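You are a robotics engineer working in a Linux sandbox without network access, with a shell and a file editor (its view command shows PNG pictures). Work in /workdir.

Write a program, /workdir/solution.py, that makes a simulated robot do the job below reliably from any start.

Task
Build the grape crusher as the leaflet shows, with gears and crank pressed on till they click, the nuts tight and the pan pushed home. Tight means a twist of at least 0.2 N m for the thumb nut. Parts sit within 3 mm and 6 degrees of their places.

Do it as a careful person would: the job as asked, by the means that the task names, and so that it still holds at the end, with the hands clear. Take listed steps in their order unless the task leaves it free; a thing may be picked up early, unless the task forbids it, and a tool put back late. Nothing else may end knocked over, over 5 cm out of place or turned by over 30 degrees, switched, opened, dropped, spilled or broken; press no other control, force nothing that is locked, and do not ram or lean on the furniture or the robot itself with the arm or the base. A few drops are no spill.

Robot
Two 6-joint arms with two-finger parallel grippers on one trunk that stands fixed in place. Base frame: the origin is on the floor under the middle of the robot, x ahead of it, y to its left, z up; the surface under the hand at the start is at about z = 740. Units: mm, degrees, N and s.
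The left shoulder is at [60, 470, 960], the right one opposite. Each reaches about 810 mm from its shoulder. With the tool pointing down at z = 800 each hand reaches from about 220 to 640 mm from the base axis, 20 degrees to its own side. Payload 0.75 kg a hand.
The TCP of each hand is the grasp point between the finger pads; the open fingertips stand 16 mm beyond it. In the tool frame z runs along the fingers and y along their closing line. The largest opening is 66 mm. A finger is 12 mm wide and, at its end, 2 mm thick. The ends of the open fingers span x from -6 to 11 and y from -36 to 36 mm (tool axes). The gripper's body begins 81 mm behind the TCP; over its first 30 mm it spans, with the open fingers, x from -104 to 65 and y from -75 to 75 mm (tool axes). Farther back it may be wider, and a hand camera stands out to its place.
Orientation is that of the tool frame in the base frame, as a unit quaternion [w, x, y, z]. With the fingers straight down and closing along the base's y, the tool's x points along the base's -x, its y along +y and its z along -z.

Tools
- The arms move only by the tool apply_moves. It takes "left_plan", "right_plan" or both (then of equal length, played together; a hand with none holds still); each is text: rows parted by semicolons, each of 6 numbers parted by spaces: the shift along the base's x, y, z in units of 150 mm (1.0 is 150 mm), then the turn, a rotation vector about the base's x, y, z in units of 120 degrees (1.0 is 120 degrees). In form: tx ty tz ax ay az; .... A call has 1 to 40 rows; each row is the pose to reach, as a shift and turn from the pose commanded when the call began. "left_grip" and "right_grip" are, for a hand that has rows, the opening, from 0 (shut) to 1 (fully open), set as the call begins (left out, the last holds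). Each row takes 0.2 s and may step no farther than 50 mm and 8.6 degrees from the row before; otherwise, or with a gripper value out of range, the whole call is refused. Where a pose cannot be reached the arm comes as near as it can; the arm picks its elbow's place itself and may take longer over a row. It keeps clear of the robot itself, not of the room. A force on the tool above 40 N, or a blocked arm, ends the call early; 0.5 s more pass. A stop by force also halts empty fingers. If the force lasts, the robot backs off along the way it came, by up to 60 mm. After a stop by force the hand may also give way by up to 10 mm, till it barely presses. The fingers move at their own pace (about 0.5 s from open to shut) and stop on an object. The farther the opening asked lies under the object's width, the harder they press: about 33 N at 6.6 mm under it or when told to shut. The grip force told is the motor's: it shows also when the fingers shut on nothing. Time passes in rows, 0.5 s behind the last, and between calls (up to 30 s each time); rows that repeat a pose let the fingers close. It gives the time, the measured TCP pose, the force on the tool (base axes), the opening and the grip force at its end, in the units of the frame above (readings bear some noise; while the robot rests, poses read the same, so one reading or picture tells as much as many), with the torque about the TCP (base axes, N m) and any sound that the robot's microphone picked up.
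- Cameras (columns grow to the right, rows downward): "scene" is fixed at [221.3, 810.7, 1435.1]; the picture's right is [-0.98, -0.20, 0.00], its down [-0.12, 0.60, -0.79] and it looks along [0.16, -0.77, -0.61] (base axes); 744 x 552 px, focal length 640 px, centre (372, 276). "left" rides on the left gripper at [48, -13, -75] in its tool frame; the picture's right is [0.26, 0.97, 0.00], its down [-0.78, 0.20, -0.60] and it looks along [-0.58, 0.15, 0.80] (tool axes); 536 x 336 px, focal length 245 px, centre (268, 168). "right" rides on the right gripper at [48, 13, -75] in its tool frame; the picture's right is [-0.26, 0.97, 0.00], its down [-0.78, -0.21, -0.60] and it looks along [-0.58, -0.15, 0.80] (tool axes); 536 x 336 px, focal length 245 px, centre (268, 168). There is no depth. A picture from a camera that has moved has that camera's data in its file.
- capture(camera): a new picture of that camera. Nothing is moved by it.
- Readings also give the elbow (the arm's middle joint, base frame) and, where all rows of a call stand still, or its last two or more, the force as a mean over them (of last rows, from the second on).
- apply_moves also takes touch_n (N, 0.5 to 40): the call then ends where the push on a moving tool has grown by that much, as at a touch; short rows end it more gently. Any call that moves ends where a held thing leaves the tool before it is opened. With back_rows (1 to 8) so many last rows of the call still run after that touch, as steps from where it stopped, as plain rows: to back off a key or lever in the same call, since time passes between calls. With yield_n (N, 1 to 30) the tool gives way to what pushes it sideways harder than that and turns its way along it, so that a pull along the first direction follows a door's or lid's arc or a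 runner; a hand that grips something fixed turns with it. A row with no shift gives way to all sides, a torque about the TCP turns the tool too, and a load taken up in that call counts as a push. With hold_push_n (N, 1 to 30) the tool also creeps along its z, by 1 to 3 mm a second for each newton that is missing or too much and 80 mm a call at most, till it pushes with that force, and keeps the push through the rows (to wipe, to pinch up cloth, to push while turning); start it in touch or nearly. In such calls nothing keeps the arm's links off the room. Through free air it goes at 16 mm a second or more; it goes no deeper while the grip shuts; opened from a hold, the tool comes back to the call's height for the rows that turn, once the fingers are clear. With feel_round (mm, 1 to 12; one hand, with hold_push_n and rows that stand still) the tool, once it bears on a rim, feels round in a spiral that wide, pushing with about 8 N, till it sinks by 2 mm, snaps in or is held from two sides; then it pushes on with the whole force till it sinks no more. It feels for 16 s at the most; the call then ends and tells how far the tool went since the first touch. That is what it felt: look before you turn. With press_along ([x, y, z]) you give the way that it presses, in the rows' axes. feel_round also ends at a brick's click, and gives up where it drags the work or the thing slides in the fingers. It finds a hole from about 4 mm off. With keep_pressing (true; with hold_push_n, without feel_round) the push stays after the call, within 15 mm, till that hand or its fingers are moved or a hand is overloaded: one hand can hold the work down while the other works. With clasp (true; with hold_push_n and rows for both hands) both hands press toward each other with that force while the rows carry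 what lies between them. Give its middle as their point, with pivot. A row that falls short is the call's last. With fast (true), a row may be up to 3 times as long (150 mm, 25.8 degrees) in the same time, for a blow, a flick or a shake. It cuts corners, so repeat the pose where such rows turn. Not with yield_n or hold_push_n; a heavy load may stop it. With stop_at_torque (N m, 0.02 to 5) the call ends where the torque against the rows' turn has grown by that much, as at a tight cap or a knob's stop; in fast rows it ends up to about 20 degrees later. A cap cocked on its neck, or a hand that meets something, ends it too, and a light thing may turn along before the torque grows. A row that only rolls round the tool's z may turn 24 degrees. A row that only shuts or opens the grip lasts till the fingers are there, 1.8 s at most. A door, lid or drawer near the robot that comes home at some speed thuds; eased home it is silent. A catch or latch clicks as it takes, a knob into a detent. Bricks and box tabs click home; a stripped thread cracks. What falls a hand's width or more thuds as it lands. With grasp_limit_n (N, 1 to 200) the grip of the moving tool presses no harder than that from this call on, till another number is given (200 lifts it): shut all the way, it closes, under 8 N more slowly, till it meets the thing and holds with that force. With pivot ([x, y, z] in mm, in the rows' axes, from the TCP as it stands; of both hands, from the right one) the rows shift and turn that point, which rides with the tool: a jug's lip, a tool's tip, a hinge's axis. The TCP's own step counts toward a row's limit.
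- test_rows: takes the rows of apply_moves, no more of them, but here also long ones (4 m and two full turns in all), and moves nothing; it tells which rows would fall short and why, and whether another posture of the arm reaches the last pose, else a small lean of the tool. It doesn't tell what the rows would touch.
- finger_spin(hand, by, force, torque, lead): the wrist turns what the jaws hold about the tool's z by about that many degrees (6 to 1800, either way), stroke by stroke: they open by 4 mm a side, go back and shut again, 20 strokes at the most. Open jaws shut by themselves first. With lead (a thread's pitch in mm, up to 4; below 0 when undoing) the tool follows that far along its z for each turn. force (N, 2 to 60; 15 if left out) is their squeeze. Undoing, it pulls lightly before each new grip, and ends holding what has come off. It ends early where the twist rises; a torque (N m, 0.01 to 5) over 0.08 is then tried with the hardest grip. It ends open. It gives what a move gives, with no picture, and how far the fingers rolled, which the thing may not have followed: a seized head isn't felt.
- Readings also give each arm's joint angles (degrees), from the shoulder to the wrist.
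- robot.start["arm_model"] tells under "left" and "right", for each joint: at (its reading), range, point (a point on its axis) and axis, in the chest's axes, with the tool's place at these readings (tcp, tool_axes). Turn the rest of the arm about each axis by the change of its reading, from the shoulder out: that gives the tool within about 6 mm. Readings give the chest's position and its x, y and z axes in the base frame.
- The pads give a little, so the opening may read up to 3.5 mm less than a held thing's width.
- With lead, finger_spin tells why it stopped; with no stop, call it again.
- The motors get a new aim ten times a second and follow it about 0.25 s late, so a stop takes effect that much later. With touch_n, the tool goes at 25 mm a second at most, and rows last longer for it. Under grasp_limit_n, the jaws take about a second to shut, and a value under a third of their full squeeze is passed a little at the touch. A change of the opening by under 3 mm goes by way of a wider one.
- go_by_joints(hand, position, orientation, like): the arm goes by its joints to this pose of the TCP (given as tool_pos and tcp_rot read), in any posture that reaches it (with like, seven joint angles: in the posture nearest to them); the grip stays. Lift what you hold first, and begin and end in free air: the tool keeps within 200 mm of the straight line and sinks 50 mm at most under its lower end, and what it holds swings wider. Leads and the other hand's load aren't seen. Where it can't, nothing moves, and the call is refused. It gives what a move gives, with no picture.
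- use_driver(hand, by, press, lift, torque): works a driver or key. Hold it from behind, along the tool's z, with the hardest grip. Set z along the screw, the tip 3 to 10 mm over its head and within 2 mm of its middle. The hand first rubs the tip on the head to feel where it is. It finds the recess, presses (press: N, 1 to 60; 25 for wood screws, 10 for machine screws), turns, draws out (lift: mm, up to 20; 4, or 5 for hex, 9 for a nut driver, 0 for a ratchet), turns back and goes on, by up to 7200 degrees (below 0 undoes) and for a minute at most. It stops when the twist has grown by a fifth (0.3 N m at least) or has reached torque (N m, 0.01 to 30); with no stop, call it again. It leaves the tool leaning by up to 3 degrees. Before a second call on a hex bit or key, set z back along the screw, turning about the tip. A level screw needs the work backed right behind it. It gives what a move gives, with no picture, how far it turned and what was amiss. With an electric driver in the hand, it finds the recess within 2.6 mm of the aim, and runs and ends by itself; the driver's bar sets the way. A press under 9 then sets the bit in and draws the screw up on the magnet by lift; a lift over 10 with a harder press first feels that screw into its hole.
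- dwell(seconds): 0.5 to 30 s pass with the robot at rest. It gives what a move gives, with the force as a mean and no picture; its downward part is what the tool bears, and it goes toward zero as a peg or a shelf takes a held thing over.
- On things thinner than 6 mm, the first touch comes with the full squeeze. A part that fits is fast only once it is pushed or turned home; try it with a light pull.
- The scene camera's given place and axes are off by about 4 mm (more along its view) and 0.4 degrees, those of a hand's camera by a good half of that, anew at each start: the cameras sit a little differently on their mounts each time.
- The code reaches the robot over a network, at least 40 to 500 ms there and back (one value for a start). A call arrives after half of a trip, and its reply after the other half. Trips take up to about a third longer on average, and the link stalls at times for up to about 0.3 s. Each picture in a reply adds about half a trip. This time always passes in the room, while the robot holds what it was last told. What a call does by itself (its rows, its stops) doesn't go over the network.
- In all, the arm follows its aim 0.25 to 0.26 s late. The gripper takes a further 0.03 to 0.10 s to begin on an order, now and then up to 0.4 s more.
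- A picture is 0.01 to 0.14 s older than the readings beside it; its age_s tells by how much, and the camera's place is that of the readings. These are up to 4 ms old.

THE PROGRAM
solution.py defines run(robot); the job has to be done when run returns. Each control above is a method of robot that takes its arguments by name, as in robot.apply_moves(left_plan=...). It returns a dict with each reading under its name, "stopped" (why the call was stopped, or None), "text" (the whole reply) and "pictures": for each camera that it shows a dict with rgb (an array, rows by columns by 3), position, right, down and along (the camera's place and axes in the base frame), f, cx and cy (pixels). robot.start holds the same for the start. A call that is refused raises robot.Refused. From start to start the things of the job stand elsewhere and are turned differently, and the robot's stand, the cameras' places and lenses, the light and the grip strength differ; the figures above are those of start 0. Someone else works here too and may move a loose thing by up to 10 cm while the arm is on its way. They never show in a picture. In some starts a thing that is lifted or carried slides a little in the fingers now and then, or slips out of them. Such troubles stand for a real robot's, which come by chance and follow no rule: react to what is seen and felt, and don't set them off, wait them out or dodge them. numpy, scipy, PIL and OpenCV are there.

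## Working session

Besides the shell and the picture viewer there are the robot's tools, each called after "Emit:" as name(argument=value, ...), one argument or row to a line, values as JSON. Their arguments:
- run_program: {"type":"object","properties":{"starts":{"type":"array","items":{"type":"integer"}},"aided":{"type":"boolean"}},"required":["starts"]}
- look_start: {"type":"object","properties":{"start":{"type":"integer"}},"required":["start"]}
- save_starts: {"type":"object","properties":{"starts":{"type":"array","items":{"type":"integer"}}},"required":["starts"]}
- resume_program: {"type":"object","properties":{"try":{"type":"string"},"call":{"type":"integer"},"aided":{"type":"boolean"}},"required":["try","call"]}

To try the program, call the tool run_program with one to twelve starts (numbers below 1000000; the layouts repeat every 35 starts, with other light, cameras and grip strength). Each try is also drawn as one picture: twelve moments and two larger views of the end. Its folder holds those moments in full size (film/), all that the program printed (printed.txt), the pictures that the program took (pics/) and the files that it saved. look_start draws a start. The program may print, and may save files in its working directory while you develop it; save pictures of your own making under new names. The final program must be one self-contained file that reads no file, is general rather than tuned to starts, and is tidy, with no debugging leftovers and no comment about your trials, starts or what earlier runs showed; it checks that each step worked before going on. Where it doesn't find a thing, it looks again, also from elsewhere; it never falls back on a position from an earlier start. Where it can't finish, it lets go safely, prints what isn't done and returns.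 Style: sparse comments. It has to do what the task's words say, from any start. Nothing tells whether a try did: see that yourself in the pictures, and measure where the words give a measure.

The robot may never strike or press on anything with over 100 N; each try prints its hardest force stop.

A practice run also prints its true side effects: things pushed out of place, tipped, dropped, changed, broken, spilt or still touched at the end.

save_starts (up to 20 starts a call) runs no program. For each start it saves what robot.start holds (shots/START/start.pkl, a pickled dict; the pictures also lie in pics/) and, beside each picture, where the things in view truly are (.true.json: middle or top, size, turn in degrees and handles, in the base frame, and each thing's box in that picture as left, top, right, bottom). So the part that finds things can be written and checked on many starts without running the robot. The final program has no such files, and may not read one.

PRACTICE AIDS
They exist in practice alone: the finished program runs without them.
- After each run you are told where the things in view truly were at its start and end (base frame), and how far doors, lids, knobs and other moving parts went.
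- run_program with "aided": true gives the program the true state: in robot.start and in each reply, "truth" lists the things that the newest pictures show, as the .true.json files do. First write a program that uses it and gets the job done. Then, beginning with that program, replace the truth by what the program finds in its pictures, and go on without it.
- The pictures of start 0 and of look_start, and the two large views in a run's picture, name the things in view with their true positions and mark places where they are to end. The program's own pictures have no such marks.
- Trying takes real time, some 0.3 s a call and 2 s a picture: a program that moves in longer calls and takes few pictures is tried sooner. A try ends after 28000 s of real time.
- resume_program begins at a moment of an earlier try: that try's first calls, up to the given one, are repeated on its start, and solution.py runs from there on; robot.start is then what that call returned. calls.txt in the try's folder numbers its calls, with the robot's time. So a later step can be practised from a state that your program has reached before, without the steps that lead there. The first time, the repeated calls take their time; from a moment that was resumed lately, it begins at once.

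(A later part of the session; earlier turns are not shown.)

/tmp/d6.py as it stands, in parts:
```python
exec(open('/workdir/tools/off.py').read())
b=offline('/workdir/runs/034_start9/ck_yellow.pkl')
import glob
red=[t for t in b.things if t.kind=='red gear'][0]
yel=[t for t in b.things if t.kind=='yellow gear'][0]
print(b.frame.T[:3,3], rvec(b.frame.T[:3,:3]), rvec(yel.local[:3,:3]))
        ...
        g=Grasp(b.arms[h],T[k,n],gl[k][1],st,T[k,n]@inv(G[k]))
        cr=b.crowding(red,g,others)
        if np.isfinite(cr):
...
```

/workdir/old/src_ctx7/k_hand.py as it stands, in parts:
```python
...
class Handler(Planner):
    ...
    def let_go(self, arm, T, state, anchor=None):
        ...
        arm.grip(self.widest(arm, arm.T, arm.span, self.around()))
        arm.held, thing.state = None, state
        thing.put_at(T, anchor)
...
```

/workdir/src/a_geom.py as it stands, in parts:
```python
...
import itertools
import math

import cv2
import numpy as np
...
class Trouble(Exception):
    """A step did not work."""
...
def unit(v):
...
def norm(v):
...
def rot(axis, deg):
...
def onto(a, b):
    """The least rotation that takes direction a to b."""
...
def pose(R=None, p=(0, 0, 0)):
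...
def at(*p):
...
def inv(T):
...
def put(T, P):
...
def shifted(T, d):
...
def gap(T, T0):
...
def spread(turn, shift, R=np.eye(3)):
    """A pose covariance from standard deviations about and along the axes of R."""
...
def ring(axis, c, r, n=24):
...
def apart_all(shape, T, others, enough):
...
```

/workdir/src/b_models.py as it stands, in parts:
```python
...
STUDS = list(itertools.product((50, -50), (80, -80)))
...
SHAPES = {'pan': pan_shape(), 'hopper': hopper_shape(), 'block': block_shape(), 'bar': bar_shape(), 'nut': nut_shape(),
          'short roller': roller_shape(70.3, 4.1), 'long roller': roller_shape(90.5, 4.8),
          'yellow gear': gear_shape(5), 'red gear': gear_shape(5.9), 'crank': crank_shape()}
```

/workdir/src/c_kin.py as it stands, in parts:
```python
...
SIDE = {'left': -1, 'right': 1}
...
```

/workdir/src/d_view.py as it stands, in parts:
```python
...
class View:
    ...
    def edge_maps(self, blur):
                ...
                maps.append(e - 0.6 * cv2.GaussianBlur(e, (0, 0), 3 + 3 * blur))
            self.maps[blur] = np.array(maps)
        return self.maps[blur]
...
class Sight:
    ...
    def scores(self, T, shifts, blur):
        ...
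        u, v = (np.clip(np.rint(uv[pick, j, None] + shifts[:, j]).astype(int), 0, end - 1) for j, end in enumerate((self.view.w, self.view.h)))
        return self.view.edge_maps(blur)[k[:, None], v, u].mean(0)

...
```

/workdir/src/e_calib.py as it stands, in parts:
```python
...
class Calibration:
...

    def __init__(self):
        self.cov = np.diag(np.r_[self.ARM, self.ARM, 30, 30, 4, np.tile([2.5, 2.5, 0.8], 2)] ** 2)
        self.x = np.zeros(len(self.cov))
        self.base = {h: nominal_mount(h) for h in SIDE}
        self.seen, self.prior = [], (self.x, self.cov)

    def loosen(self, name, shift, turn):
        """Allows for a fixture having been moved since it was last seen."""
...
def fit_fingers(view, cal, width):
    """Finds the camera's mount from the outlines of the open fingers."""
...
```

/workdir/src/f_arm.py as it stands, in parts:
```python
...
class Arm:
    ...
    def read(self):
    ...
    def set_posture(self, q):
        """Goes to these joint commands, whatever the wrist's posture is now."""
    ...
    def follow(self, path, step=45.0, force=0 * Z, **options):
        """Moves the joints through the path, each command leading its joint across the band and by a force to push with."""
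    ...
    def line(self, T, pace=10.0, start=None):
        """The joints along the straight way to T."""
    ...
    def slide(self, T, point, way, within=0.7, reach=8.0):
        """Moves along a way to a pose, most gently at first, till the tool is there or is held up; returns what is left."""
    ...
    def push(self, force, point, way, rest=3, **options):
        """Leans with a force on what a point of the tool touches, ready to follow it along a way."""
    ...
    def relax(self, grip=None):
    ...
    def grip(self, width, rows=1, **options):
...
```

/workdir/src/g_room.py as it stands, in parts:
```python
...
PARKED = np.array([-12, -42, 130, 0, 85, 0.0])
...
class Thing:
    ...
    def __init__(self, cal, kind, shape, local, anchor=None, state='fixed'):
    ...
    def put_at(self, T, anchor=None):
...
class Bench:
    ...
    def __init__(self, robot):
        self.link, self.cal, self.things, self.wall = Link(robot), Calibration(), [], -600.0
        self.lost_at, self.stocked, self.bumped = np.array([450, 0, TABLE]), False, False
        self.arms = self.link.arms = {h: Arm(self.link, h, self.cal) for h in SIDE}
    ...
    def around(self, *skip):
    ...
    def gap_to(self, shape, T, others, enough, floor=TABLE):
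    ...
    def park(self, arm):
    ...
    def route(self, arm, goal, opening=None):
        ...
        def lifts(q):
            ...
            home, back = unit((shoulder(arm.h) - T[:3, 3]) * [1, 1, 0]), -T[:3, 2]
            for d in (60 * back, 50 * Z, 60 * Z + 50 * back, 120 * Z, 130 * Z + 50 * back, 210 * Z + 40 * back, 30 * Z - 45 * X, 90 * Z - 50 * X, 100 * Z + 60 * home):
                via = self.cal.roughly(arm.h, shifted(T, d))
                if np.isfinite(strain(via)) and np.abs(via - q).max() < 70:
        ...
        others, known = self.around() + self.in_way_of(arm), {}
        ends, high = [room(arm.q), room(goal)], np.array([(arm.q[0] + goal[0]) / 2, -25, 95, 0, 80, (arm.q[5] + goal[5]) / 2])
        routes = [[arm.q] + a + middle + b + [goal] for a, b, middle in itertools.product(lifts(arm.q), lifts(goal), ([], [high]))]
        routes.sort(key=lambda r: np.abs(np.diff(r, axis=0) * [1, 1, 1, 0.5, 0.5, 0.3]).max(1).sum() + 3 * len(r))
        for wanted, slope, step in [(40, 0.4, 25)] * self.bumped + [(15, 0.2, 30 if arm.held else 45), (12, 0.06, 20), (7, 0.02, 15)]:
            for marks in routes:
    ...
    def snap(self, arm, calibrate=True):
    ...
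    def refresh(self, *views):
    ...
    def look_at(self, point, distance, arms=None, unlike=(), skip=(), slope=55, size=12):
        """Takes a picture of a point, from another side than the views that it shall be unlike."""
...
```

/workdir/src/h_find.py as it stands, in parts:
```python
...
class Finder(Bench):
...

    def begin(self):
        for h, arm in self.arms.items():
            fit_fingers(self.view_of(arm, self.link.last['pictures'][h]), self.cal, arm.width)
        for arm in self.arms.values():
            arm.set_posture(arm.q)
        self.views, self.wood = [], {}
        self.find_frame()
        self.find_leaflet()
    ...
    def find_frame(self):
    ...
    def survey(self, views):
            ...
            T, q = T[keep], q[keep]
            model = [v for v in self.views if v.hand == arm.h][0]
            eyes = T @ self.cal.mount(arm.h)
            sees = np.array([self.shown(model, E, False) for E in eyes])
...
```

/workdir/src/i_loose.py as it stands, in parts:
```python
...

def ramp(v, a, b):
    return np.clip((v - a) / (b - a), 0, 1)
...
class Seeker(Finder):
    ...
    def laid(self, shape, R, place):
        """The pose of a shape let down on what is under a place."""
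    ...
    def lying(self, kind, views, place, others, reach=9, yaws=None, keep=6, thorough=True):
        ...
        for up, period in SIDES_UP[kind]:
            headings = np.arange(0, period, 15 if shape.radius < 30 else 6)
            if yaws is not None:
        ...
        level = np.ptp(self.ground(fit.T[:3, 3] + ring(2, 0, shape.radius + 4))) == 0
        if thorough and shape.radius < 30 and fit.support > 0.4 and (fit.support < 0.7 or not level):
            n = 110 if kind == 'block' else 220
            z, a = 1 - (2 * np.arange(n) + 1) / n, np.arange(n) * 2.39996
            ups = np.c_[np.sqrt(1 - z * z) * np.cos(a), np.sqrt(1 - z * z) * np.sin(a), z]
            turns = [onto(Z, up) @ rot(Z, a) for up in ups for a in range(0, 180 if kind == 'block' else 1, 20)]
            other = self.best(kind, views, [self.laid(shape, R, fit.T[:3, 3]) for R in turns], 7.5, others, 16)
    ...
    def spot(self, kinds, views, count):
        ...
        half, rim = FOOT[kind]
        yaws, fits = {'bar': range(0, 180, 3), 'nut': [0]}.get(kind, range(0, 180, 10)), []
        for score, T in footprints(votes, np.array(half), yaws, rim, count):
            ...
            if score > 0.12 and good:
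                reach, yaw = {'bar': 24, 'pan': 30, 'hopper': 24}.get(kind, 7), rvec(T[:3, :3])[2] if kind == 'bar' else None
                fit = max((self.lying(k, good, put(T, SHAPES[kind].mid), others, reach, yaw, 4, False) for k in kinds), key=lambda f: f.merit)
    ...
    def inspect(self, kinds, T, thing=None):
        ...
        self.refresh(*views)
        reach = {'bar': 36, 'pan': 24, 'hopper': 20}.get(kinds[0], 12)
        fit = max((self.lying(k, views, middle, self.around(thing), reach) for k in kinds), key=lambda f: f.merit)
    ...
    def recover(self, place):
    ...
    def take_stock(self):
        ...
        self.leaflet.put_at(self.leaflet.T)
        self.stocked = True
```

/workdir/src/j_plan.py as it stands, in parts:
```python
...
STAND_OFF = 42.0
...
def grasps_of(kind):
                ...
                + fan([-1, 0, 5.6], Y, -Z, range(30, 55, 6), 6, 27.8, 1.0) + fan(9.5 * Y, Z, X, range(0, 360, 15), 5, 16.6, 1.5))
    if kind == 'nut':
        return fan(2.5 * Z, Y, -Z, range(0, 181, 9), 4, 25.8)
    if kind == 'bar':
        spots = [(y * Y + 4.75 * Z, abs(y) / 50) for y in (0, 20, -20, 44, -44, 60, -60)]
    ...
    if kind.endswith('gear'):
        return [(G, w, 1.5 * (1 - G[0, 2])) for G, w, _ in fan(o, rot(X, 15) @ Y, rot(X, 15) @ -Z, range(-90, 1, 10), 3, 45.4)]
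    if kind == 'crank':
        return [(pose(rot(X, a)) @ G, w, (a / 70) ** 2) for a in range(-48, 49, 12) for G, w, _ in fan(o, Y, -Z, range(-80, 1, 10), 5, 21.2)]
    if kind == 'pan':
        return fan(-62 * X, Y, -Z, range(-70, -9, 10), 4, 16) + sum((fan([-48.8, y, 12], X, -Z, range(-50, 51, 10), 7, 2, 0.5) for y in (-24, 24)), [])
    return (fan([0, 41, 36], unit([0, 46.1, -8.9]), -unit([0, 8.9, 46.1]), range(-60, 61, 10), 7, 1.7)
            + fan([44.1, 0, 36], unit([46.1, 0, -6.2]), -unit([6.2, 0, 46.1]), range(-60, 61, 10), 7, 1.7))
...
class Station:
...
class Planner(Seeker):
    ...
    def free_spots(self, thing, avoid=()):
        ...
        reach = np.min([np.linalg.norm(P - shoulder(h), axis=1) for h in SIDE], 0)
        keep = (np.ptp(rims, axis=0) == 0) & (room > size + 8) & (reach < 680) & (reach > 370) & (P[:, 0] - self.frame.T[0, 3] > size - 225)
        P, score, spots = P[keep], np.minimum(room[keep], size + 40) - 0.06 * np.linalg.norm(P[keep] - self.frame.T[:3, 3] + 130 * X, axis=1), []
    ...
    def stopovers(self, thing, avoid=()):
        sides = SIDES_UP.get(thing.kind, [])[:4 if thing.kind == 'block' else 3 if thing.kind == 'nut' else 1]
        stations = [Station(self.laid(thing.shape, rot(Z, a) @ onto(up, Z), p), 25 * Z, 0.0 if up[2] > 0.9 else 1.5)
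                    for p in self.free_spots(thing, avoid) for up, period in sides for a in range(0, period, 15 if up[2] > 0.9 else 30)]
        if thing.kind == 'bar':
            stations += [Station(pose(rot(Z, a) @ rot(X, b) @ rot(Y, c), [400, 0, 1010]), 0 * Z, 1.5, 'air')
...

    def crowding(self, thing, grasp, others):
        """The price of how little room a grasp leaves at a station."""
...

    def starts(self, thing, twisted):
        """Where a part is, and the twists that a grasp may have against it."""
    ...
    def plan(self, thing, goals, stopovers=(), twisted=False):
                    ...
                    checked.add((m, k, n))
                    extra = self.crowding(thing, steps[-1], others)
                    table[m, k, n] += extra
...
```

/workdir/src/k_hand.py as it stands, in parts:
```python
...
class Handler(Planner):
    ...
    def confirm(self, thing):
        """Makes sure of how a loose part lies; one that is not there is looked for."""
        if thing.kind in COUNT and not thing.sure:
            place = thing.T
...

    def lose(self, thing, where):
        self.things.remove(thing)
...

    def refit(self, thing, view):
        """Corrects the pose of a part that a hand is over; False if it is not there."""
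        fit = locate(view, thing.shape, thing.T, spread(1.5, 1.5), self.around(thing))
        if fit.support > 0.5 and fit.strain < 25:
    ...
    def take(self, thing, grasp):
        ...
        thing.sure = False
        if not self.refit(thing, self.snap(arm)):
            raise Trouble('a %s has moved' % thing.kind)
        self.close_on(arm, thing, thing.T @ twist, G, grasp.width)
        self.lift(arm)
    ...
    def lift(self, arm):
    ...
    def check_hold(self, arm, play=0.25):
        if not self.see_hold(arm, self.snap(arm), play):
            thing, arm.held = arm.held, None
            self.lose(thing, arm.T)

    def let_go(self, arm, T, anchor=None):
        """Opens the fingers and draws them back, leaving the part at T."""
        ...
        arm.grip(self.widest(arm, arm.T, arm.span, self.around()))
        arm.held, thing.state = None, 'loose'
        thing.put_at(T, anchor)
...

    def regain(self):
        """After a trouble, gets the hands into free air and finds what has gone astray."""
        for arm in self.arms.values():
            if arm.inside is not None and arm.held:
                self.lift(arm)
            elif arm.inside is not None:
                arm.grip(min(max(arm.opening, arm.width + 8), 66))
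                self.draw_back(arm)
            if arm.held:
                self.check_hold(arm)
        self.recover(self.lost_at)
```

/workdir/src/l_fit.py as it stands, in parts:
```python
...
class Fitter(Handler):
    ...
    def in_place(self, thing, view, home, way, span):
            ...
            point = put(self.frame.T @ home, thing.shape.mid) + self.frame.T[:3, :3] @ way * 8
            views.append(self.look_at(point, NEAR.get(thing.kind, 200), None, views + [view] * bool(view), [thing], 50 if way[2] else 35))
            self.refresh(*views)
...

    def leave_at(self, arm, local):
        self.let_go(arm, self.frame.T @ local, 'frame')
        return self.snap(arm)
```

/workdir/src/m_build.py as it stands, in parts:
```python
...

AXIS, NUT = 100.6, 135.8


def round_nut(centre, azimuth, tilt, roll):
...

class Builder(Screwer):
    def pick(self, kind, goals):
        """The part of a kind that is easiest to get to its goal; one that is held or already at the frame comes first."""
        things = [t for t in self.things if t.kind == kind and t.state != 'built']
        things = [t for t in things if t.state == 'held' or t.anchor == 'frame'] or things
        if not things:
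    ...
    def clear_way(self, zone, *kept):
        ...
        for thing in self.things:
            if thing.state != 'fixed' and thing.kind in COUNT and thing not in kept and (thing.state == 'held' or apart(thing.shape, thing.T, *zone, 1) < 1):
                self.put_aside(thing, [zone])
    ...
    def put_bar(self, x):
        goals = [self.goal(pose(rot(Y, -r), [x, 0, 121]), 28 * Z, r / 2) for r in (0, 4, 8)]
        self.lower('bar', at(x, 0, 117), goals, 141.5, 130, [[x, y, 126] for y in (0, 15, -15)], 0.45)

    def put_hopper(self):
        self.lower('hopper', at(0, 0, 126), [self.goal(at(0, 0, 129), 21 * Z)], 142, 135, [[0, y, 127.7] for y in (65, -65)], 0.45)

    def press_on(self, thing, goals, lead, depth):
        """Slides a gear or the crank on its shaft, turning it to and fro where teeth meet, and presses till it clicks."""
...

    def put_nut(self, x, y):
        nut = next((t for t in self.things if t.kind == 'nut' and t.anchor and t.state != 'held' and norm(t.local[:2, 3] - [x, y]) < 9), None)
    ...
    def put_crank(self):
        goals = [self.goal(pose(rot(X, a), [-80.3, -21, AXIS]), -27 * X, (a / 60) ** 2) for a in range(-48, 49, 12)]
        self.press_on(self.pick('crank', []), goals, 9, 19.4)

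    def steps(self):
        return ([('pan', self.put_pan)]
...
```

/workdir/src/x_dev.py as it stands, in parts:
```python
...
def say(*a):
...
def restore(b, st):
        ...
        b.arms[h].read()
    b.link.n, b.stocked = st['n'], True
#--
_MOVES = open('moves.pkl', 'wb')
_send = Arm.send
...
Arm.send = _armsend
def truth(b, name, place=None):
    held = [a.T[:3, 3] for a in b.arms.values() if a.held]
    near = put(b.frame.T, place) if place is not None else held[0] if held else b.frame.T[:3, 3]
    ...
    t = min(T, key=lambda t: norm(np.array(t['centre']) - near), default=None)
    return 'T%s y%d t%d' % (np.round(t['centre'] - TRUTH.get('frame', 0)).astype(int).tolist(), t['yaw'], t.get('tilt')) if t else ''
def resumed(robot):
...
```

```bash
cd /workdir && cat > /tmp/e1.py <<'E'
exec(open('/workdir/tools/ed.py').read())
# memory
sub('d_view', "self.maps[blur] = np.array(maps)", "self.maps[blur] = np.rint(np.array(maps) * 120).astype(np.int8)")
sub('d_view', "[k[:, None], v, u].mean(0)", "[k[:, None], v, u].mean(0) / 120")
# routes
sub('g_room', "for d in (60 * back, 50 * Z, 60 * Z + 50 * back, 120 * Z, 130 * Z + 50 * back, 210 * Z + 40 * back, 30 * Z - 45 * X, 90 * Z - 50 * X, 100 * Z + 60 * home):",
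 "for d in (60 * back, 50 * Z, 60 * Z + 50 * back, 120 * Z, 130 * Z + 50 * back, 210 * Z + 40 * back, 30 * Z - 45 * X, 90 * Z - 50 * X,\n                      100 * Z + 60 * home, 80 * Z + 70 * Y):")
sub('g_room', """        ends, high = [room(arm.q), room(goal)], np.array([(arm.q[0] + goal[0]) / 2, -25, 95, 0, 80, (arm.q[5] + goal[5]) / 2])
        routes = [[arm.q] + a + middle + b + [goal] for a, b, middle in itertools.product(lifts(arm.q), lifts(goal), ([], [high]))]
""", """        ends, (waist, *_, roll) = [room(arm.q), room(goal)], (arm.q + goal) / 2
        high, *inward = np.array([[w, -25, 95, 0, 80, r] for w, r in ((waist, roll), (30, arm.q[5]), (30, goal[5]))])
        routes = [[arm.q] + a + middle + b + [goal] for a, b, middle in itertools.product(lifts(arm.q), lifts(goal), ([], [high], inward))]
""")
sub('g_room', "(12, 0.06, 20), (7, 0.02, 15)]:", "(12, 0.06, 20), (7, 0.02, 15), (1, 0, 10)]:")
sub('g_room', "self.lost_at, self.stocked, self.bumped", "self.frame, self.views, self.wood = None, [], {}\n        self.lost_at, self.stocked, self.bumped")
# stock
sub('e_calib', """    def __init__(self):
        self.cov""", """    def __init__(self):
        self.reset()

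    def reset(self):
        self.cov""")
between('h_find', "    def begin(self):", "        self.find_frame()", """    def begin(self):
        self.cal.reset()
        self.things, self.views = [], []
        for arm in self.arms.values():
            fit_fingers(self.snap(arm), self.cal, arm.width)
            arm.set_posture(arm.q)
""")
sub('h_find', "            model = [v for v in self.views if v.hand == arm.h][0]\n", "            model = self.models[arm.h]\n")
sub('h_find', "            fit_fingers(self.snap(arm), self.cal, arm.width)\n", "            self.models[arm.h] = self.snap(arm)\n            fit_fingers(self.models[arm.h], self.cal, arm.width)\n")
sub('g_room', "self.frame, self.views, self.wood = None, [], {}", "self.frame, self.views, self.models, self.wood = None, [], {}, {}")
sub('i_loose', "        self.stocked = True", "        self.stocked, self.views = True, []")
# all kinds can be looked for
between('i_loose', "COUNT = ", "def ramp", """ROLLERS, GEARS = ('short roller', 'long roller'), ('yellow gear', 'red gear')
COUNT = {**dict.fromkeys(SHAPES, 1), 'bar': 2, 'nut': 4, 'block': 4}
ALIKE = [(k,) for k in SHAPES if k not in ('nut', 'block')] + [('nut', 'block')]
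NEAR = {**dict.fromkeys(SHAPES, 190), 'hopper': 270, 'pan': 240, 'bar': 225, 'nut': 150, 'block': 150}
SIDES_UP = {'hopper': [(Z, 180)], 'pan': [(Z, 360)], 'bar': [(Z, 180), (-Z, 180), (X, 360)],
            'block': [(Z, 180), (-Z, 180), (X, 360), (Y, 360)], 'nut': [(Z, 1), (-Z, 1), (X, 360), (unit([-5, 0, 6.4]), 360)],
            'crank': [(unit([-9, 0, 1]), 360), (unit([0, 25, 1]), 360), (unit([0, -25, 1]), 360)],
            **dict.fromkeys(ROLLERS, [(Z, 360)]), **dict.fromkeys(GEARS, [(-X, 30), (unit([0, 0.268, 1]), 360)])}
OUTLINE = {**dict.fromkeys(SHAPES, 400), 'hopper': 1000, 'pan': 650, 'bar': 820, 'block': 190, 'nut': 140, 'crank': 260}
FOOT = {'hopper': ((57, 90), 30), 'pan': ((50, 45), 30), 'bar': ((7, 88), 14), 'nut': ((11, 11), 18), 'crank': ((16, 16), 30),
        **dict.fromkeys(ROLLERS, ((40, 20), 20)), **dict.fromkeys(GEARS, ((17, 17), 24))}


""")
sub('i_loose', """    if kind == 'nut':
        return ramp(purple, -0.1, -0.35)
""", """    if kind in ('nut', 'yellow gear'):
        return ramp(purple, -0.1, -0.35)
    if kind == 'red gear':
        return ramp(purple, 0.7, 1.1)
""")
sub('i_loose', "headings = np.arange(0, period, 15 if shape.radius < 30 else 6)", "headings = np.arange(0, period, 15 if shape.radius < 30 else 6)")
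sub('i_loose', "if thorough and shape.radius < 30 and fit.support > 0.4", "if thorough and shape.radius < 45 and fit.support > 0.4")
sub('i_loose', "n = 110 if kind == 'block' else 220", "n = 220 if kind == 'nut' else 110")
sub('i_loose', "for a in range(0, 180 if kind == 'block' else 1, 20)]", "for a in range(0, {'block': 180, 'crank': 360}.get(kind, 1), 20)]")
sub('i_loose', "turns = [onto(Z, up) @ rot(Z, a) for up", "turns = [onto(X if kind in GEARS else Z, up) @ rot(Z, a) for up")
sub('i_loose', "{'bar': range(0, 180, 3), 'nut': [0]}.get(kind, range(0, 180, 10)), []", "[0] if half[0] == half[1] else range(0, 180, 3 if kind == 'bar' else 10), []")
sub('i_loose', "{'bar': 24, 'pan': 30, 'hopper': 24}.get(kind, 7), rvec", "7 if kind == 'nut' else 30 if kind == 'pan' else 24, rvec")
sub('i_loose', "reach = {'bar': 36, 'pan': 24, 'hopper': 20}.get(kinds[0], 12)", "reach = 12 if shape.radius < 30 else 36 if 'bar' in kinds else 24")
sub('k_hand', "if thing.kind in COUNT and not thing.sure:", "if not thing.sure and not thing.anchor:")
sub('k_hand', """        if not self.refit(thing, self.snap(arm)):
            raise Trouble('a %s has moved' % thing.kind)
""", """        views = [self.snap(arm)]
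        if not self.refit(thing, views[0]):
            while thing.anchor and not self.refit(thing, views[-1], 4):
                if len(views) > 2:
                    self.lose(thing, thing.T)
                views.append(self.look_at(put(thing.T, thing.shape.mid), NEAR[thing.kind], None, views, [thing]))
            raise Trouble('a %s has moved' % thing.kind)
""")
sub('k_hand', "def refit(self, thing, view):", "def refit(self, thing, view, doubt=1.5):")
sub('k_hand', "thing.T, spread(1.5, 1.5), self.around(thing))", "thing.T, spread(doubt, doubt), self.around(thing))")
between('k_hand', "    def lose(", "    def refit", """    def forget(self, thing, where):
        self.things.remove(thing)
        self.lost_at = where[:3, 3]
        for arm in self.arms.values():
            arm.held = None if arm.held is thing else arm.held

    def lose(self, thing, where):
        self.forget(thing, where)
        raise Trouble('a %s has gone astray' % thing.kind)

""")
sub('k_hand', """            thing, arm.held = arm.held, None
            self.lose(thing, arm.T)
""", """            self.lose(arm.held, arm.T)
""")
between('k_hand', "    def regain(", None, """    def regain(self):
        \"\"\"After a trouble, gets the hands into free air and finds what has gone astray.\"\"\"
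        for arm in self.arms.values():
            if arm.held and not self.see_hold(arm, self.snap(arm)):
                self.forget(arm.held, arm.T)
            if arm.inside is not None and arm.held:
                self.lift(arm)
            elif arm.inside is not None:
                arm.grip(min(max(arm.opening, arm.width + 8), 66))
                self.draw_back(arm)
        if self.stocked:
            self.recover(self.lost_at)
""")
sub('m_build', "thing.state != 'fixed' and thing.kind in COUNT and thing not in kept", "thing.state != 'fixed' and (thing.state == 'held' or not thing.anchor) and thing not in kept")
sub('l_fit', "NEAR.get(thing.kind, 200)", "NEAR[thing.kind]")
# grasps
sub('j_plan', """        return [(G, w, 1.5 * (1 - G[0, 2])) for G, w, _ in fan(o, rot(X, 15) @ Y, rot(X, 15) @ -Z, range(-90, 1, 10), 3, 45.4)]
""", """        ways = o, rot(X, 15) @ Y, rot(X, 15) @ -Z
        return [(G, w, c + 2 * (1 - G[0, 2])) for G, w, c in fan(*ways, range(-90, 1, 10), 3, 45.4) + fan(*ways, range(-80, -59, 5), 0, 45.4, 1)]
""")
sub('j_plan', """        return [(pose(rot(X, a)) @ G, w, (a / 70) ** 2) for a in range(-48, 49, 12) for G, w, _ in fan(o, Y, -Z, range(-80, 1, 10), 5, 21.2)]
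""", """        grasps = fan(o, Y, -Z, range(-80, 1, 10), 5, 21.2) + fan(o, Y, -Z, range(-60, 1, 20), 1.5, 21.2, 2)
        return [(pose(rot(X, a)) @ G, w, c + (a / 70) ** 2) for a in range(-48, 49, 12) for G, w, c in grasps]
""")
sub('j_plan', """        return fan(-62 * X, Y, -Z, range(-70, -9, 10), 4, 16) + sum((fan([-48.8, y, 12], X, -Z, range(-50, 51, 10), 7, 2, 0.5) for y in (-24, 24)), [])
""", """        walls = (fan([-48.8, y, z], X, -Z, range(-50, 51, 10), 7, 2) for y, z in ((-24, 12), (0, 16.5), (24, 12)))
        return sum(walls, fan(-62 * X, Y, -Z, range(-70, -9, 10), 4, 16, 3.5))
""")
sub('j_plan', """        sides = SIDES_UP.get(thing.kind, [])[:4 if thing.kind == 'block' else 3 if thing.kind == 'nut' else 1]
        stations = [Station(self.laid(thing.shape, rot(Z, a) @ onto(up, Z), p), 25 * Z, 0.0 if up[2] > 0.9 else 1.5)
                    for p in self.free_spots(thing, avoid) for up, period in sides for a in range(0, period, 15 if up[2] > 0.9 else 30)]
""", """        sides = enumerate(SIDES_UP[thing.kind][:{'block': 4, 'nut': 3}.get(thing.kind, 1)])
        stations = [Station(self.laid(thing.shape, rot(Z, a) @ onto(up, Z), p), 25 * Z, 1.5 * (n > 0) + norm(p - thing.T[:3, 3]) / 400)
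                    for (n, (up, period)), p in itertools.product(sides, self.free_spots(thing, avoid)) for a in range(0, period, 30 if n else 15)]
""")
between('j_plan', "    def crowding(", "    def starts(", """    def crowding(self, thing, grasp, others, least):
        \"\"\"The price of how little room a grasp leaves at a station.\"\"\"
        h, T, way, wide = grasp.arm.h, grasp.T, grasp.station.way, grasp.width + grasp.spare
        room, price = self.room(h, T, wide, others), 0
        if room > least and grasp.station.twist.any():
            room = min(room, self.room(h, T, wide + 4, [(thing.shape, thing.T)]) + 1)
            price = 4 * (apart_all(thing.shape, shifted(grasp.part, 3 * Z), others, 6) < -1)
        if room > least:
            near = min(self.room(h, shifted(T, -T[:3, 2] * d), wide, others) for d in (12, 26, STAND_OFF))
            room = min(room, near, *(self.room(h, shifted(T, way * share), grasp.width, others) for share in (0.5, 1)))
        if room > least and grasp.station.role == 'table':
            room = min(room, self.gap_to(thing.shape, shifted(grasp.part, 6 * Z), others, 6) * 2 - 3)
        return price + 1.5 * (1 - room / 8) ** 2 + 1.5 * max(2.2 - room, 0) if room > least else np.inf

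""")
sub('j_plan', "extra = self.crowding(thing, steps[-1], others)", "extra = self.crowding(thing, steps[-1], others, -1 if holder and k == len(classes) - 1 else 0.7)")
sub('j_plan', "keep = (np.ptp(rims, axis=0) == 0) & (room > size + 8)", "room = np.minimum(room, P[:, 1] - self.wall - 70)\n        keep = (np.ptp(rims, axis=0) == 0) & (room > size + 8)")
sub('x_dev', "def truth(b, name, place=None):\n", "def truth(*a):\n    try: return _truth(*a)\n    except Exception: return 'T?'\ndef _truth(b, name, place=None):\n")
sub('x_dev', "TRUTH.get('frame', 0)", "TRUTH.get('frame', b.frame.T[:3, 3])")
sub('x_dev', "    b.link.n, b.stocked = st['n'], True\n", "    b.link.n, b.stocked = st['n'], True\n    b.models = {h: type('V', (View,), {})(dict(rgb=np.zeros((336, 536, 3), np.uint8), f=245., cx=268., cy=168., position=np.zeros(3), right=X, down=Y, along=Z)) for h in SIDE}\n")
E
python /tmp/e1.py && sed -i 's/cr=b.crowding(red,g,others)/cr=b.crowding(red,g,others,.7)/' /tmp/d6.py && cat > /tmp/d7.py <<'E'
exec(open('/workdir/tools/off.py').read())
b=offline('/workdir/runs/034_start9/ck_yellow.pkl')
red=[t for t in b.things if t.kind=='red gear'][0]
yel=[t for t in b.things if t.kind=='yellow gear'][0]
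ph=15 - math.degrees(math.atan2(yel.local[2, 1], yel.local[1, 1]))
goals=[b.goal(pose(rot(X, ph), [-65.7, -21, AXIS]), -(37.2) * X)]
def show(t,goals):
    t0=time.time(); legs,p=b.best_plan(t,goals); print(t.kind,t.T[:3,3],round(p,2),[(leg(a),leg(c)) for a,c in legs or []],'%.1fs'%(time.time()-t0))
show(red,goals)
for p in ([400,-100,0],[480,-330,0],[600,-200,0],[380,100,0]):
    red.put_at(b.laid(red.shape,onto(-X,Z),np.array(p))); red.way=25*Z; show(red,goals)
cr=[t for t in b.things if t.kind=='crank'][0]
goals = [b.goal(pose(rot(X, a), [-80.3, -21, AXIS]), -27 * X, (a / 60) ** 2) for a in range(-48, 49, 12)]
show(cr,goals)
for up,_ in SIDES_UP['crank']:
  for a in (0,120,240):
    cr.put_at(b.laid(cr.shape,rot(Z,a)@onto(up,Z),np.array([380,-100,0]))); cr.way=25*Z; show(cr,goals)
b=offline('/workdir/runs/034_start12/ck_stock.pkl')
r=pickle.load(open(sorted(glob.glob('/workdir/runs/034_start12/v*.pkl'))[-1],'rb'))
arm=b.arms['right']; arm.q=r['q']; arm.width=r['width']; b.arms['left'].q=PARKED.copy(); t0=time.time(); b.park(arm); print(time.time()-t0)
E
python /tmp/d7.py
```

```text
red gear [ 508.41 -395.21  795.3 ] 5.62 [('start:r/w45/lean24', 'goal:r/w45/lean57')] 0.4s
red gear [ 400.   -100.    745.35] 3.06 [('start:r/w45/lean19', 'goal:r/w45/lean88')] 1.0s
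red gear [ 480.   -330.    755.85] 3.81 [('start:r/w45/lean19', 'goal:r/w45/lean78')] 0.8s
red gear [ 600.   -200.    755.85] 3.82 [('start:r/w45/lean19', 'goal:r/w45/lean78')] 0.5s
red gear [380.   100.   745.35] 3.03 [('start:l/w45/lean19', 'goal:l/w45/lean91')] 1.0s
crank [431.05 254.46 820.5 ] 1.64 [('start:l/w21/lean32', 'goal:l/w21/lean29')] 0.6s
crank [ 403.5  -100.    750.42] 2.99 [('start:r/w21/lean3', 'goal:r/w21/lean80')] 0.3s
crank [368.25 -79.65 750.42] 0.93 [('start:r/w21/lean13', 'goal:r/w21/lean70')] 0.2s
crank [ 368.25 -120.35  750.42] 1.15 [('start:r/w21/lean13', 'goal:r/w21/lean70')] 0.3s
crank [ 393.   -122.18  750.59] inf [] 0.4s
crank [392.71 -77.65 750.59] inf [] 0.4s
crank [ 354.29 -100.17  750.59] inf [] 0.4s
crank [393.   -77.82 750.59] inf [] 0.4s
crank [354.29 -99.83 750.59] inf [] 0.4s
crank [ 392.71 -122.35  750.59] inf [] 0.4s
  follow right 2 [ 229.17 -500.43 1036.06]
0.08798527717590332
```

```bash
cd /workdir && cat > /tmp/e2.py <<'E'
exec(open('/workdir/tools/ed.py').read())
between('m_build', "    def press_on(", "    def put_nut", '''    def press_on(self, kind, goals, lead, depth):
        """Slides a gear or the crank on its shaft, turning it to and fro where teeth meet, and presses till it clicks."""
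        if self.built(kind):
            return
        thing = self.pick(kind, [])
        arm, local = self.offer(thing, goals, -8 * X)
        clicks, turn = self.link.clicks, 0
        try:
            F = self.seat(arm, shifted(local, (7 - depth) * X), lead * X, X, 7, 3)
            point, ahead = put(arm.hold, lead * X), F[:3, 0]
            for turn in (0, 7, -7, 13, -13, 4, -4):
                T = F @ local @ pose(rot(X, turn)) @ inv(arm.hold)
                if turn:
                    arm.follow(arm.line(shifted(T, -ahead * (left + 2.5))), 10, free=False)
                left = arm.slide(T, point, ahead, 1.5)
                say('    slide', turn, float(left), arm.force, truth(self, thing.kind))
                if left < 5 or self.link.clicks > clicks:
                    break
            for force in (5, 8, 11):
                if self.link.clicks == clicks:
                    arm.push(force * (ahead - 0.25 * Z), point, ahead)
                    say('    push', force, gap(inv(F) @ arm.T @ arm.hold, local), arm.force, self.link.clicks - clicks)
        except Trouble:
            if self.link.clicks == clicks:
                raise
        arm.relax()
        self.cal.loosen('frame', 2, 1)
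        if self.link.clicks == clicks:
            arm.worn = True
            raise Trouble('the %s does not click' % kind)
        local = local @ pose(rot(X, turn))
        found = self.found_at(thing, [self.leave_at(arm, local, 'built')], local, -X, depth)
        thing.local = local if found is None else pose(found[:3, :3], local[:3, 3])

    def put_gear(self, kind, y):
        phases = [15 - math.degrees(math.atan2(t.local[2, 1], t.local[1, 1])) for t in self.built(*GEARS)] or range(0, 30, 6)
        depth = 10 if y > 0 else 30.2
        self.press_on(kind, [self.goal(pose(rot(X, a), [-65.7, y, AXIS]), -(depth + 7) * X) for a in phases], 5, depth)

''')
sub('m_build', "self.press_on(self.pick('crank', []), goals, 9, 19.4)", "self.press_on('crank', goals, 9, 19.4)")
sub('m_build', "class Builder(Screwer):\n", """class Builder(Screwer):
    def built(self, *kinds):
        return [t for t in self.things if t.kind in kinds and t.state == 'built']

""")
sub('m_build', "at(x, 0, 117), goals", "at(x, 0, 116.3), goals")
sub('m_build', "[[x, y, 126] for y in (0, 15, -15)]", "[[x, y, 125.3] for y in (0, 15, -15)]")
sub('m_build', "at(0, 0, 126), [self.goal", "at(0, 0, 125.3), [self.goal")
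sub('m_build', "[[0, y, 127.7] for y in (65, -65)]", "[[0, y, 127] for y in (65, -65)]")
sub('l_fit', """    def leave_at(self, arm, local):
        self.let_go(arm, self.frame.T @ local, 'frame')""", """    def leave_at(self, arm, local, state='loose'):
        self.let_go(arm, self.frame.T @ local, 'frame', state)""")
sub('k_hand', "def let_go(self, arm, T, anchor=None):", "def let_go(self, arm, T, anchor=None, state='loose'):")
sub('k_hand', "arm.held, thing.state = None, 'loose'", "arm.held, thing.state = None, state")
between('m_build', "    def steps(self):", None, '''    def review(self):
        """Looks the crusher over, and pushes the pan home again if it has come forward."""
        views = []
        for _ in range(2):
            views.append(self.look_at(put(self.frame.T, [-60, 0, 70]), 260, None, views, [self.frame] + self.built(*SHAPES), 35))
        self.refresh(*views)
        for thing in self.built('pan', 'crank', *GEARS):
            found = self.found_at(thing, views, thing.local, -X, 20)
            if found is not None and found[0, 3] < HOME_X[thing.kind] - 2.5:
                self.poke([[-79.6, 0, 31]] if thing.kind == 'pan' else put(at(HOME_X[thing.kind], *thing.local[1:3, 3]), ring(0, -7 * X, 9, 6)),
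                          X, HOME_X[thing.kind] - found[0, 3] + 2, 6, thing)
                raise Trouble('the %s stands out' % thing.kind)

    def steps(self):
        steps = [('finding the parts', self.take_stock), ('pan', self.put_pan)]
        steps += [('block %d' % n, partial(self.put_block, *p)) for n, p in enumerate(itertools.product((50, -50), (21, -21)), 1)]
        steps += [(kind, partial(self.put_roller, kind, y)) for kind, y in zip(ROLLERS, (21, -21))]
        steps += [('bar %d' % n, partial(self.put_bar, x)) for n, x in enumerate((50, -50), 1)]
        steps += [(kind, partial(self.put_gear, kind, y)) for kind, y in zip(GEARS, (21, -21))]
        steps += [('hopper', self.put_hopper)] + [('nut %d' % n, partial(self.put_nut, *p)) for n, p in enumerate(STUDS, 1)]
        return steps + [('crank', self.put_crank), ('last check', self.review)]

    def attempt(self, step, tries=10):
        """Tries a step till it works, putting things right in between; returns why it did not work, if so."""
        for n in range(tries):
            try:
                if n:
                    self.regain()
                step()
                return None
            except Exception as trouble:
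                why = str(trouble) or repr(trouble)
                report(self, trouble)
        return why

    def withdraw(self):
        """Sets down what the hands still hold, and parks them."""
        for arm in self.arms.values():
            if arm.held:
                self.put_aside(arm.held)
        for arm in self.arms.values():
            self.park(arm)


def run(robot):
    builder = Builder(robot)
    steps = builder.steps()
    for n, (_, step) in enumerate(steps):
        why = builder.attempt(step)
        if why:
            print('Not done: %s (%s).' % (', '.join(name for name, _ in steps[n:]), why))
            break
    else:
        print('The crusher is built.')
    why = builder.attempt(builder.withdraw, 3)
    if why:
        print('The hands are not parked (%s).' % why)
''')
sub('m_build', "AXIS, NUT = 100.6, 135.8\n", "AXIS, NUT = 100.6, 135.8\nHOME_X = {'pan': -6, 'crank': -80.3, **dict.fromkeys(GEARS, -65.7)}\n")
sub('a_geom', "import math\n", "import math\nfrom functools import partial\n")
E
python /tmp/e2.py && cat > src/t8.py <<'E'

class TimeUp(BaseException): pass
def report(b, e):
    import traceback
    if isinstance(e, Trouble): say('TROUBLE', b.now, e)
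    else: say('CRASH', b.now, traceback.format_exc())
    if b.link.last['time'] > b.limit: raise TimeUp
def run(robot):
    import resource
    b = Builder(robot)
    steps = [(n.replace('finding the parts', 'stock').replace(' roller', '').replace(' gear', '').replace(' ', ''), s) for n, s in b.steps()]
    names, first = [n for n, _ in steps], 0
    b.limit = globals().get('LIMIT', 1e9)
    if 'STATE' in globals() and robot.start['time'] > 1:
        import base64; restore(b, pickle.loads(base64.b64decode(STATE))); first = names.index(AFTER) + 1; b.limit = globals().get('LIMIT2', 1e9)
    only = 'nut%d' % (1 + int(abs(robot.start['left_tool_pos'][0]) * 10) % 4)
    try:
        for name, step in steps[first:]:
            if name in globals().get('SKIP', ()) or globals().get('ONE_NUT') and name.startswith('nut') and name != only: continue
            b.now = name
            if b.attempt(step, globals().get('TRIES', 8)): say('GAVE UP', name); break
            checkpoint(b, name)
            if name == globals().get('UNTIL') or b.link.last['time'] > b.limit: return
        b.now = 'withdraw'; b.attempt(b.withdraw, 3)
    except TimeUp: say('TIME UP')
    finally: say('RSS', resource.getrusage(resource.RUSAGE_SELF).ru_maxrss // 1024, 'cpu', float(_time.process_time()))
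E
tools/st.sh t8 034_start9 yellow "ONE_NUT=True; LIMIT=250; TRIES=4"
```

```text
resume at call 453
```

Emit:
resume_program(
  try="034_start9",
  call=453,
  aided=true,
)

```text
start 9: the program ran to its end; ended at 1827 s after 404 calls; force stops 0; side effects: none; picture: runs/035_start9/film.png
truly, at the start (base frame, mm): mash pan middle [363.0, 454.0, 773.0], turned -3.0 degrees; bearing block middle [291.0, 40.0, 748.0], turned -92.0 degrees; bearing block middle [398.0, -54.0, 748.0], turned -119.0 degrees; bearing block middle [373.0, 136.0, 748.0], turned 26.0 degrees; bearing block middle [533.0, 130.0, 748.0], turned -22.0 degrees; short shaft roller middle [454.0, -194.0, 776.0], turned -90.0 degrees; long shaft roller middle [444.0, -264.0, 776.0], turned -90.0 degrees; clamp bar middle [649.0, -172.0, 749.0], turned -90.0 degrees; clamp bar middle [559.0, -468.0, 749.0], turned -20.0 degrees; hopper middle [587.0, 362.0, 776.0], turned -103.0 degrees; gear middle [502.0, -330.0, 795.0], turned -90.0 degrees; gear middle [502.0, -394.0, 795.0], turned -90.0 degrees; crank middle [413.0, 254.0, 798.0], turned -97.0 degrees; thumb nut middle [697.0, -256.0, 748.0], turned 110.0 degrees; thumb nut middle [316.0, -375.0, 748.0], turned 0.0 degrees; thumb nut middle [301.0, -188.0, 748.0], turned -58.0 degrees
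truly, at the end (base frame, mm): mash pan middle [517.0, -13.0, 772.0], turned -90.0 degrees; long shaft roller middle [520.0, -33.0, 841.0], turned -90.0 degrees; clamp bar middle [485.0, -12.0, 856.0], turned 90.0 degrees; hopper middle [534.0, -11.0, 890.0], turned -90.0 degrees; gear middle [470.0, 9.0, 841.0], turned -90.0 degrees; gear middle [470.0, -33.0, 841.0], turned -90.0 degrees; crank middle [413.0, 254.0, 798.0], turned -97.0 degrees; thumb nut middle [697.0, -256.0, 748.0], turned 110.0 degrees; thumb nut middle [316.0, -375.0, 748.0], turned 0.0 degrees; thumb nut middle [485.0, -92.0, 876.0], turned -136.0 degrees; thumb nut middle [480.0, -331.0, 759.0], turned -65.0 degrees; cocktail napkin middle [455.0, 648.0, 755.0], its own corners [[432.0, 670.0, 744.0], [421.0, 770.0, 741.0], [444.0, 586.0, 772.0], [537.0, 602.0, 740.0]], 32% lying open; hopper board middle [497.0, 333.0, 787.0], turned -97.0 degrees; roller board middle [490.0, -292.0, 775.0], turned -90.0 degrees
```

Emit:
run_program(
  starts=[2,28],
  aided=true,
)

```text
start 2: the program ran to its end; ended at 261 s after 159 calls; force stops 1, the hardest at 42 N; side effects: none; picture: runs/036_start2/film.png
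truly, at the start (base frame, mm): mash pan middle [364.0, 336.0, 773.0], turned -26.0 degrees; bearing block middle [429.0, 167.0, 759.0], turned 164.0 degrees; bearing block middle [303.0, -18.0, 748.0], turned -22.0 degrees; bearing block middle [274.0, 121.0, 757.0], turned -37.0 degrees; bearing block middle [274.0, 51.0, 748.0], turned 111.0 degrees; short shaft roller middle [404.0, -244.0, 776.0], turned -90.0 degrees; long shaft roller middle [394.0, -314.0, 776.0], turned -90.0 degrees; clamp bar middle [638.0, -359.0, 750.0], turned -179.0 degrees; clamp bar middle [477.0, -497.0, 749.0], turned 173.0 degrees; hopper middle [518.0, 241.0, 776.0], turned -91.0 degrees; gear middle [452.0, -380.0, 795.0], turned -90.0 degrees; gear middle [452.0, -444.0, 795.0], turned -90.0 degrees; crank middle [357.0, 156.0, 798.0], turned -91.0 degrees; thumb nut middle [561.0, -218.0, 759.0], turned 95.0 degrees; thumb nut middle [300.0, -255.0, 759.0], turned -29.0 degrees; thumb nut middle [271.0, -162.0, 748.0], turned 140.0 degrees
truly, at the end (base frame, mm): mash pan middle [460.0, -50.0, 772.0], turned -90.0 degrees; bearing block middle [429.0, 167.0, 759.0], turned 164.0 degrees; bearing block middle [338.0, 70.0, 748.0], turned 15.0 degrees; bearing block middle [528.0, -29.0, 836.0], turned -90.0 degrees; bearing block middle [274.0, 51.0, 748.0], turned 111.0 degrees; short shaft roller middle [404.0, -244.0, 776.0], turned -90.0 degrees; long shaft roller middle [394.0, -314.0, 776.0], turned -90.0 degrees; clamp bar middle [638.0, -359.0, 750.0], turned -179.0 degrees; clamp bar middle [477.0, -497.0, 749.0], turned 173.0 degrees; hopper middle [518.0, 241.0, 776.0], turned -91.0 degrees; gear middle [452.0, -444.0, 795.0], turned -90.0 degrees; crank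 middle [357.0, 156.0, 798.0], turned -91.0 degrees; thumb nut middle [561.0, -218.0, 759.0], turned 95.0 degrees; thumb nut middle [300.0, -255.0, 759.0], turned -29.0 degrees; thumb nut middle [271.0, -162.0, 748.0], turned 140.0 degrees; crusher frame middle [465.0, -50.0, 811.0], turned -90.0 degrees

start 28: the program ran to its end; ended at 306 s after 147 calls; force stops 0; side effects: none; picture: runs/036_start28/film.png
truly, at the start (base frame, mm): mash pan middle [317.0, 462.0, 773.0], turned -165.0 degrees; bearing block middle [623.0, 239.0, 748.0], turned 165.0 degrees; bearing block middle [277.0, 254.0, 759.0], turned 51.0 degrees; bearing block middle [615.0, 385.0, 748.0], turned 35.0 degrees; bearing block middle [346.0, 152.0, 748.0], turned -43.0 degrees; short shaft roller middle [405.0, -144.0, 776.0], turned -90.0 degrees; long shaft roller middle [395.0, -214.0, 776.0], turned -90.0 degrees; clamp bar middle [473.0, -382.0, 750.0], turned -180.0 degrees; clamp bar middle [657.0, -258.0, 749.0], turned -125.0 degrees; hopper middle [483.0, 327.0, 776.0], turned -97.0 degrees; gear middle [453.0, -280.0, 795.0], turned -90.0 degrees; gear middle [453.0, -344.0, 795.0], turned -90.0 degrees; crank middle [335.0, 268.0, 798.0], turned -98.0 degrees; thumb nut middle [548.0, -200.0, 759.0], turned -178.0 degrees; thumb nut middle [383.0, -443.0, 748.0], turned -172.0 degrees; thumb nut middle [280.0, -286.0, 751.0], turned 64.0 degrees
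truly, at the end (base frame, mm): mash pan middle [317.0, 462.0, 773.0], turned -165.0 degrees; bearing block middle [623.0, 239.0, 748.0], turned 165.0 degrees; bearing block middle [277.0, 254.0, 759.0], turned 51.0 degrees; bearing block middle [615.0, 385.0, 748.0], turned 35.0 degrees; bearing block middle [346.0, 152.0, 748.0], turned -43.0 degrees; short shaft roller middle [405.0, -144.0, 776.0], turned -90.0 degrees; long shaft roller middle [395.0, -214.0, 776.0], turned -90.0 degrees; clamp bar middle [473.0, -382.0, 750.0], turned -180.0 degrees; clamp bar middle [657.0, -258.0, 749.0], turned -125.0 degrees; hopper middle [483.0, 327.0, 776.0], turned -97.0 degrees; gear middle [453.0, -280.0, 795.0], turned -90.0 degrees; gear middle [453.0, -344.0, 795.0], turned -90.0 degrees; crank middle [335.0, 268.0, 798.0], turned -98.0 degrees; thumb nut middle [548.0, -200.0, 759.0], turned -178.0 degrees; thumb nut middle [323.0, -408.0, 748.0], turned 31.0 degrees; thumb nut middle [383.0, -443.0, 748.0], turned -172.0 degrees
```

```bash
cd /workdir; ls runs | tail -3; tools/sm.sh 035; tools/sm.sh 036; grep -h RSS runs/03[56]*/log.txt
```

```text
035_start9
036_start2
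036_start28
start9: red@996 hopper@1069 
    1 TROUBLE nut4 a nut does not get tight
    3 TROUBLE nut4 the fingers did not close on a nut as they should
    1 GAVE UP nut4
start2: stock@103 pan@217 block1@261 
    1 TROUBLE pan a pan has gone astray
start28: stock@306 
RSS 131 cpu 19.94
RSS 363 cpu 37.05
RSS 484 cpu 50.23
```

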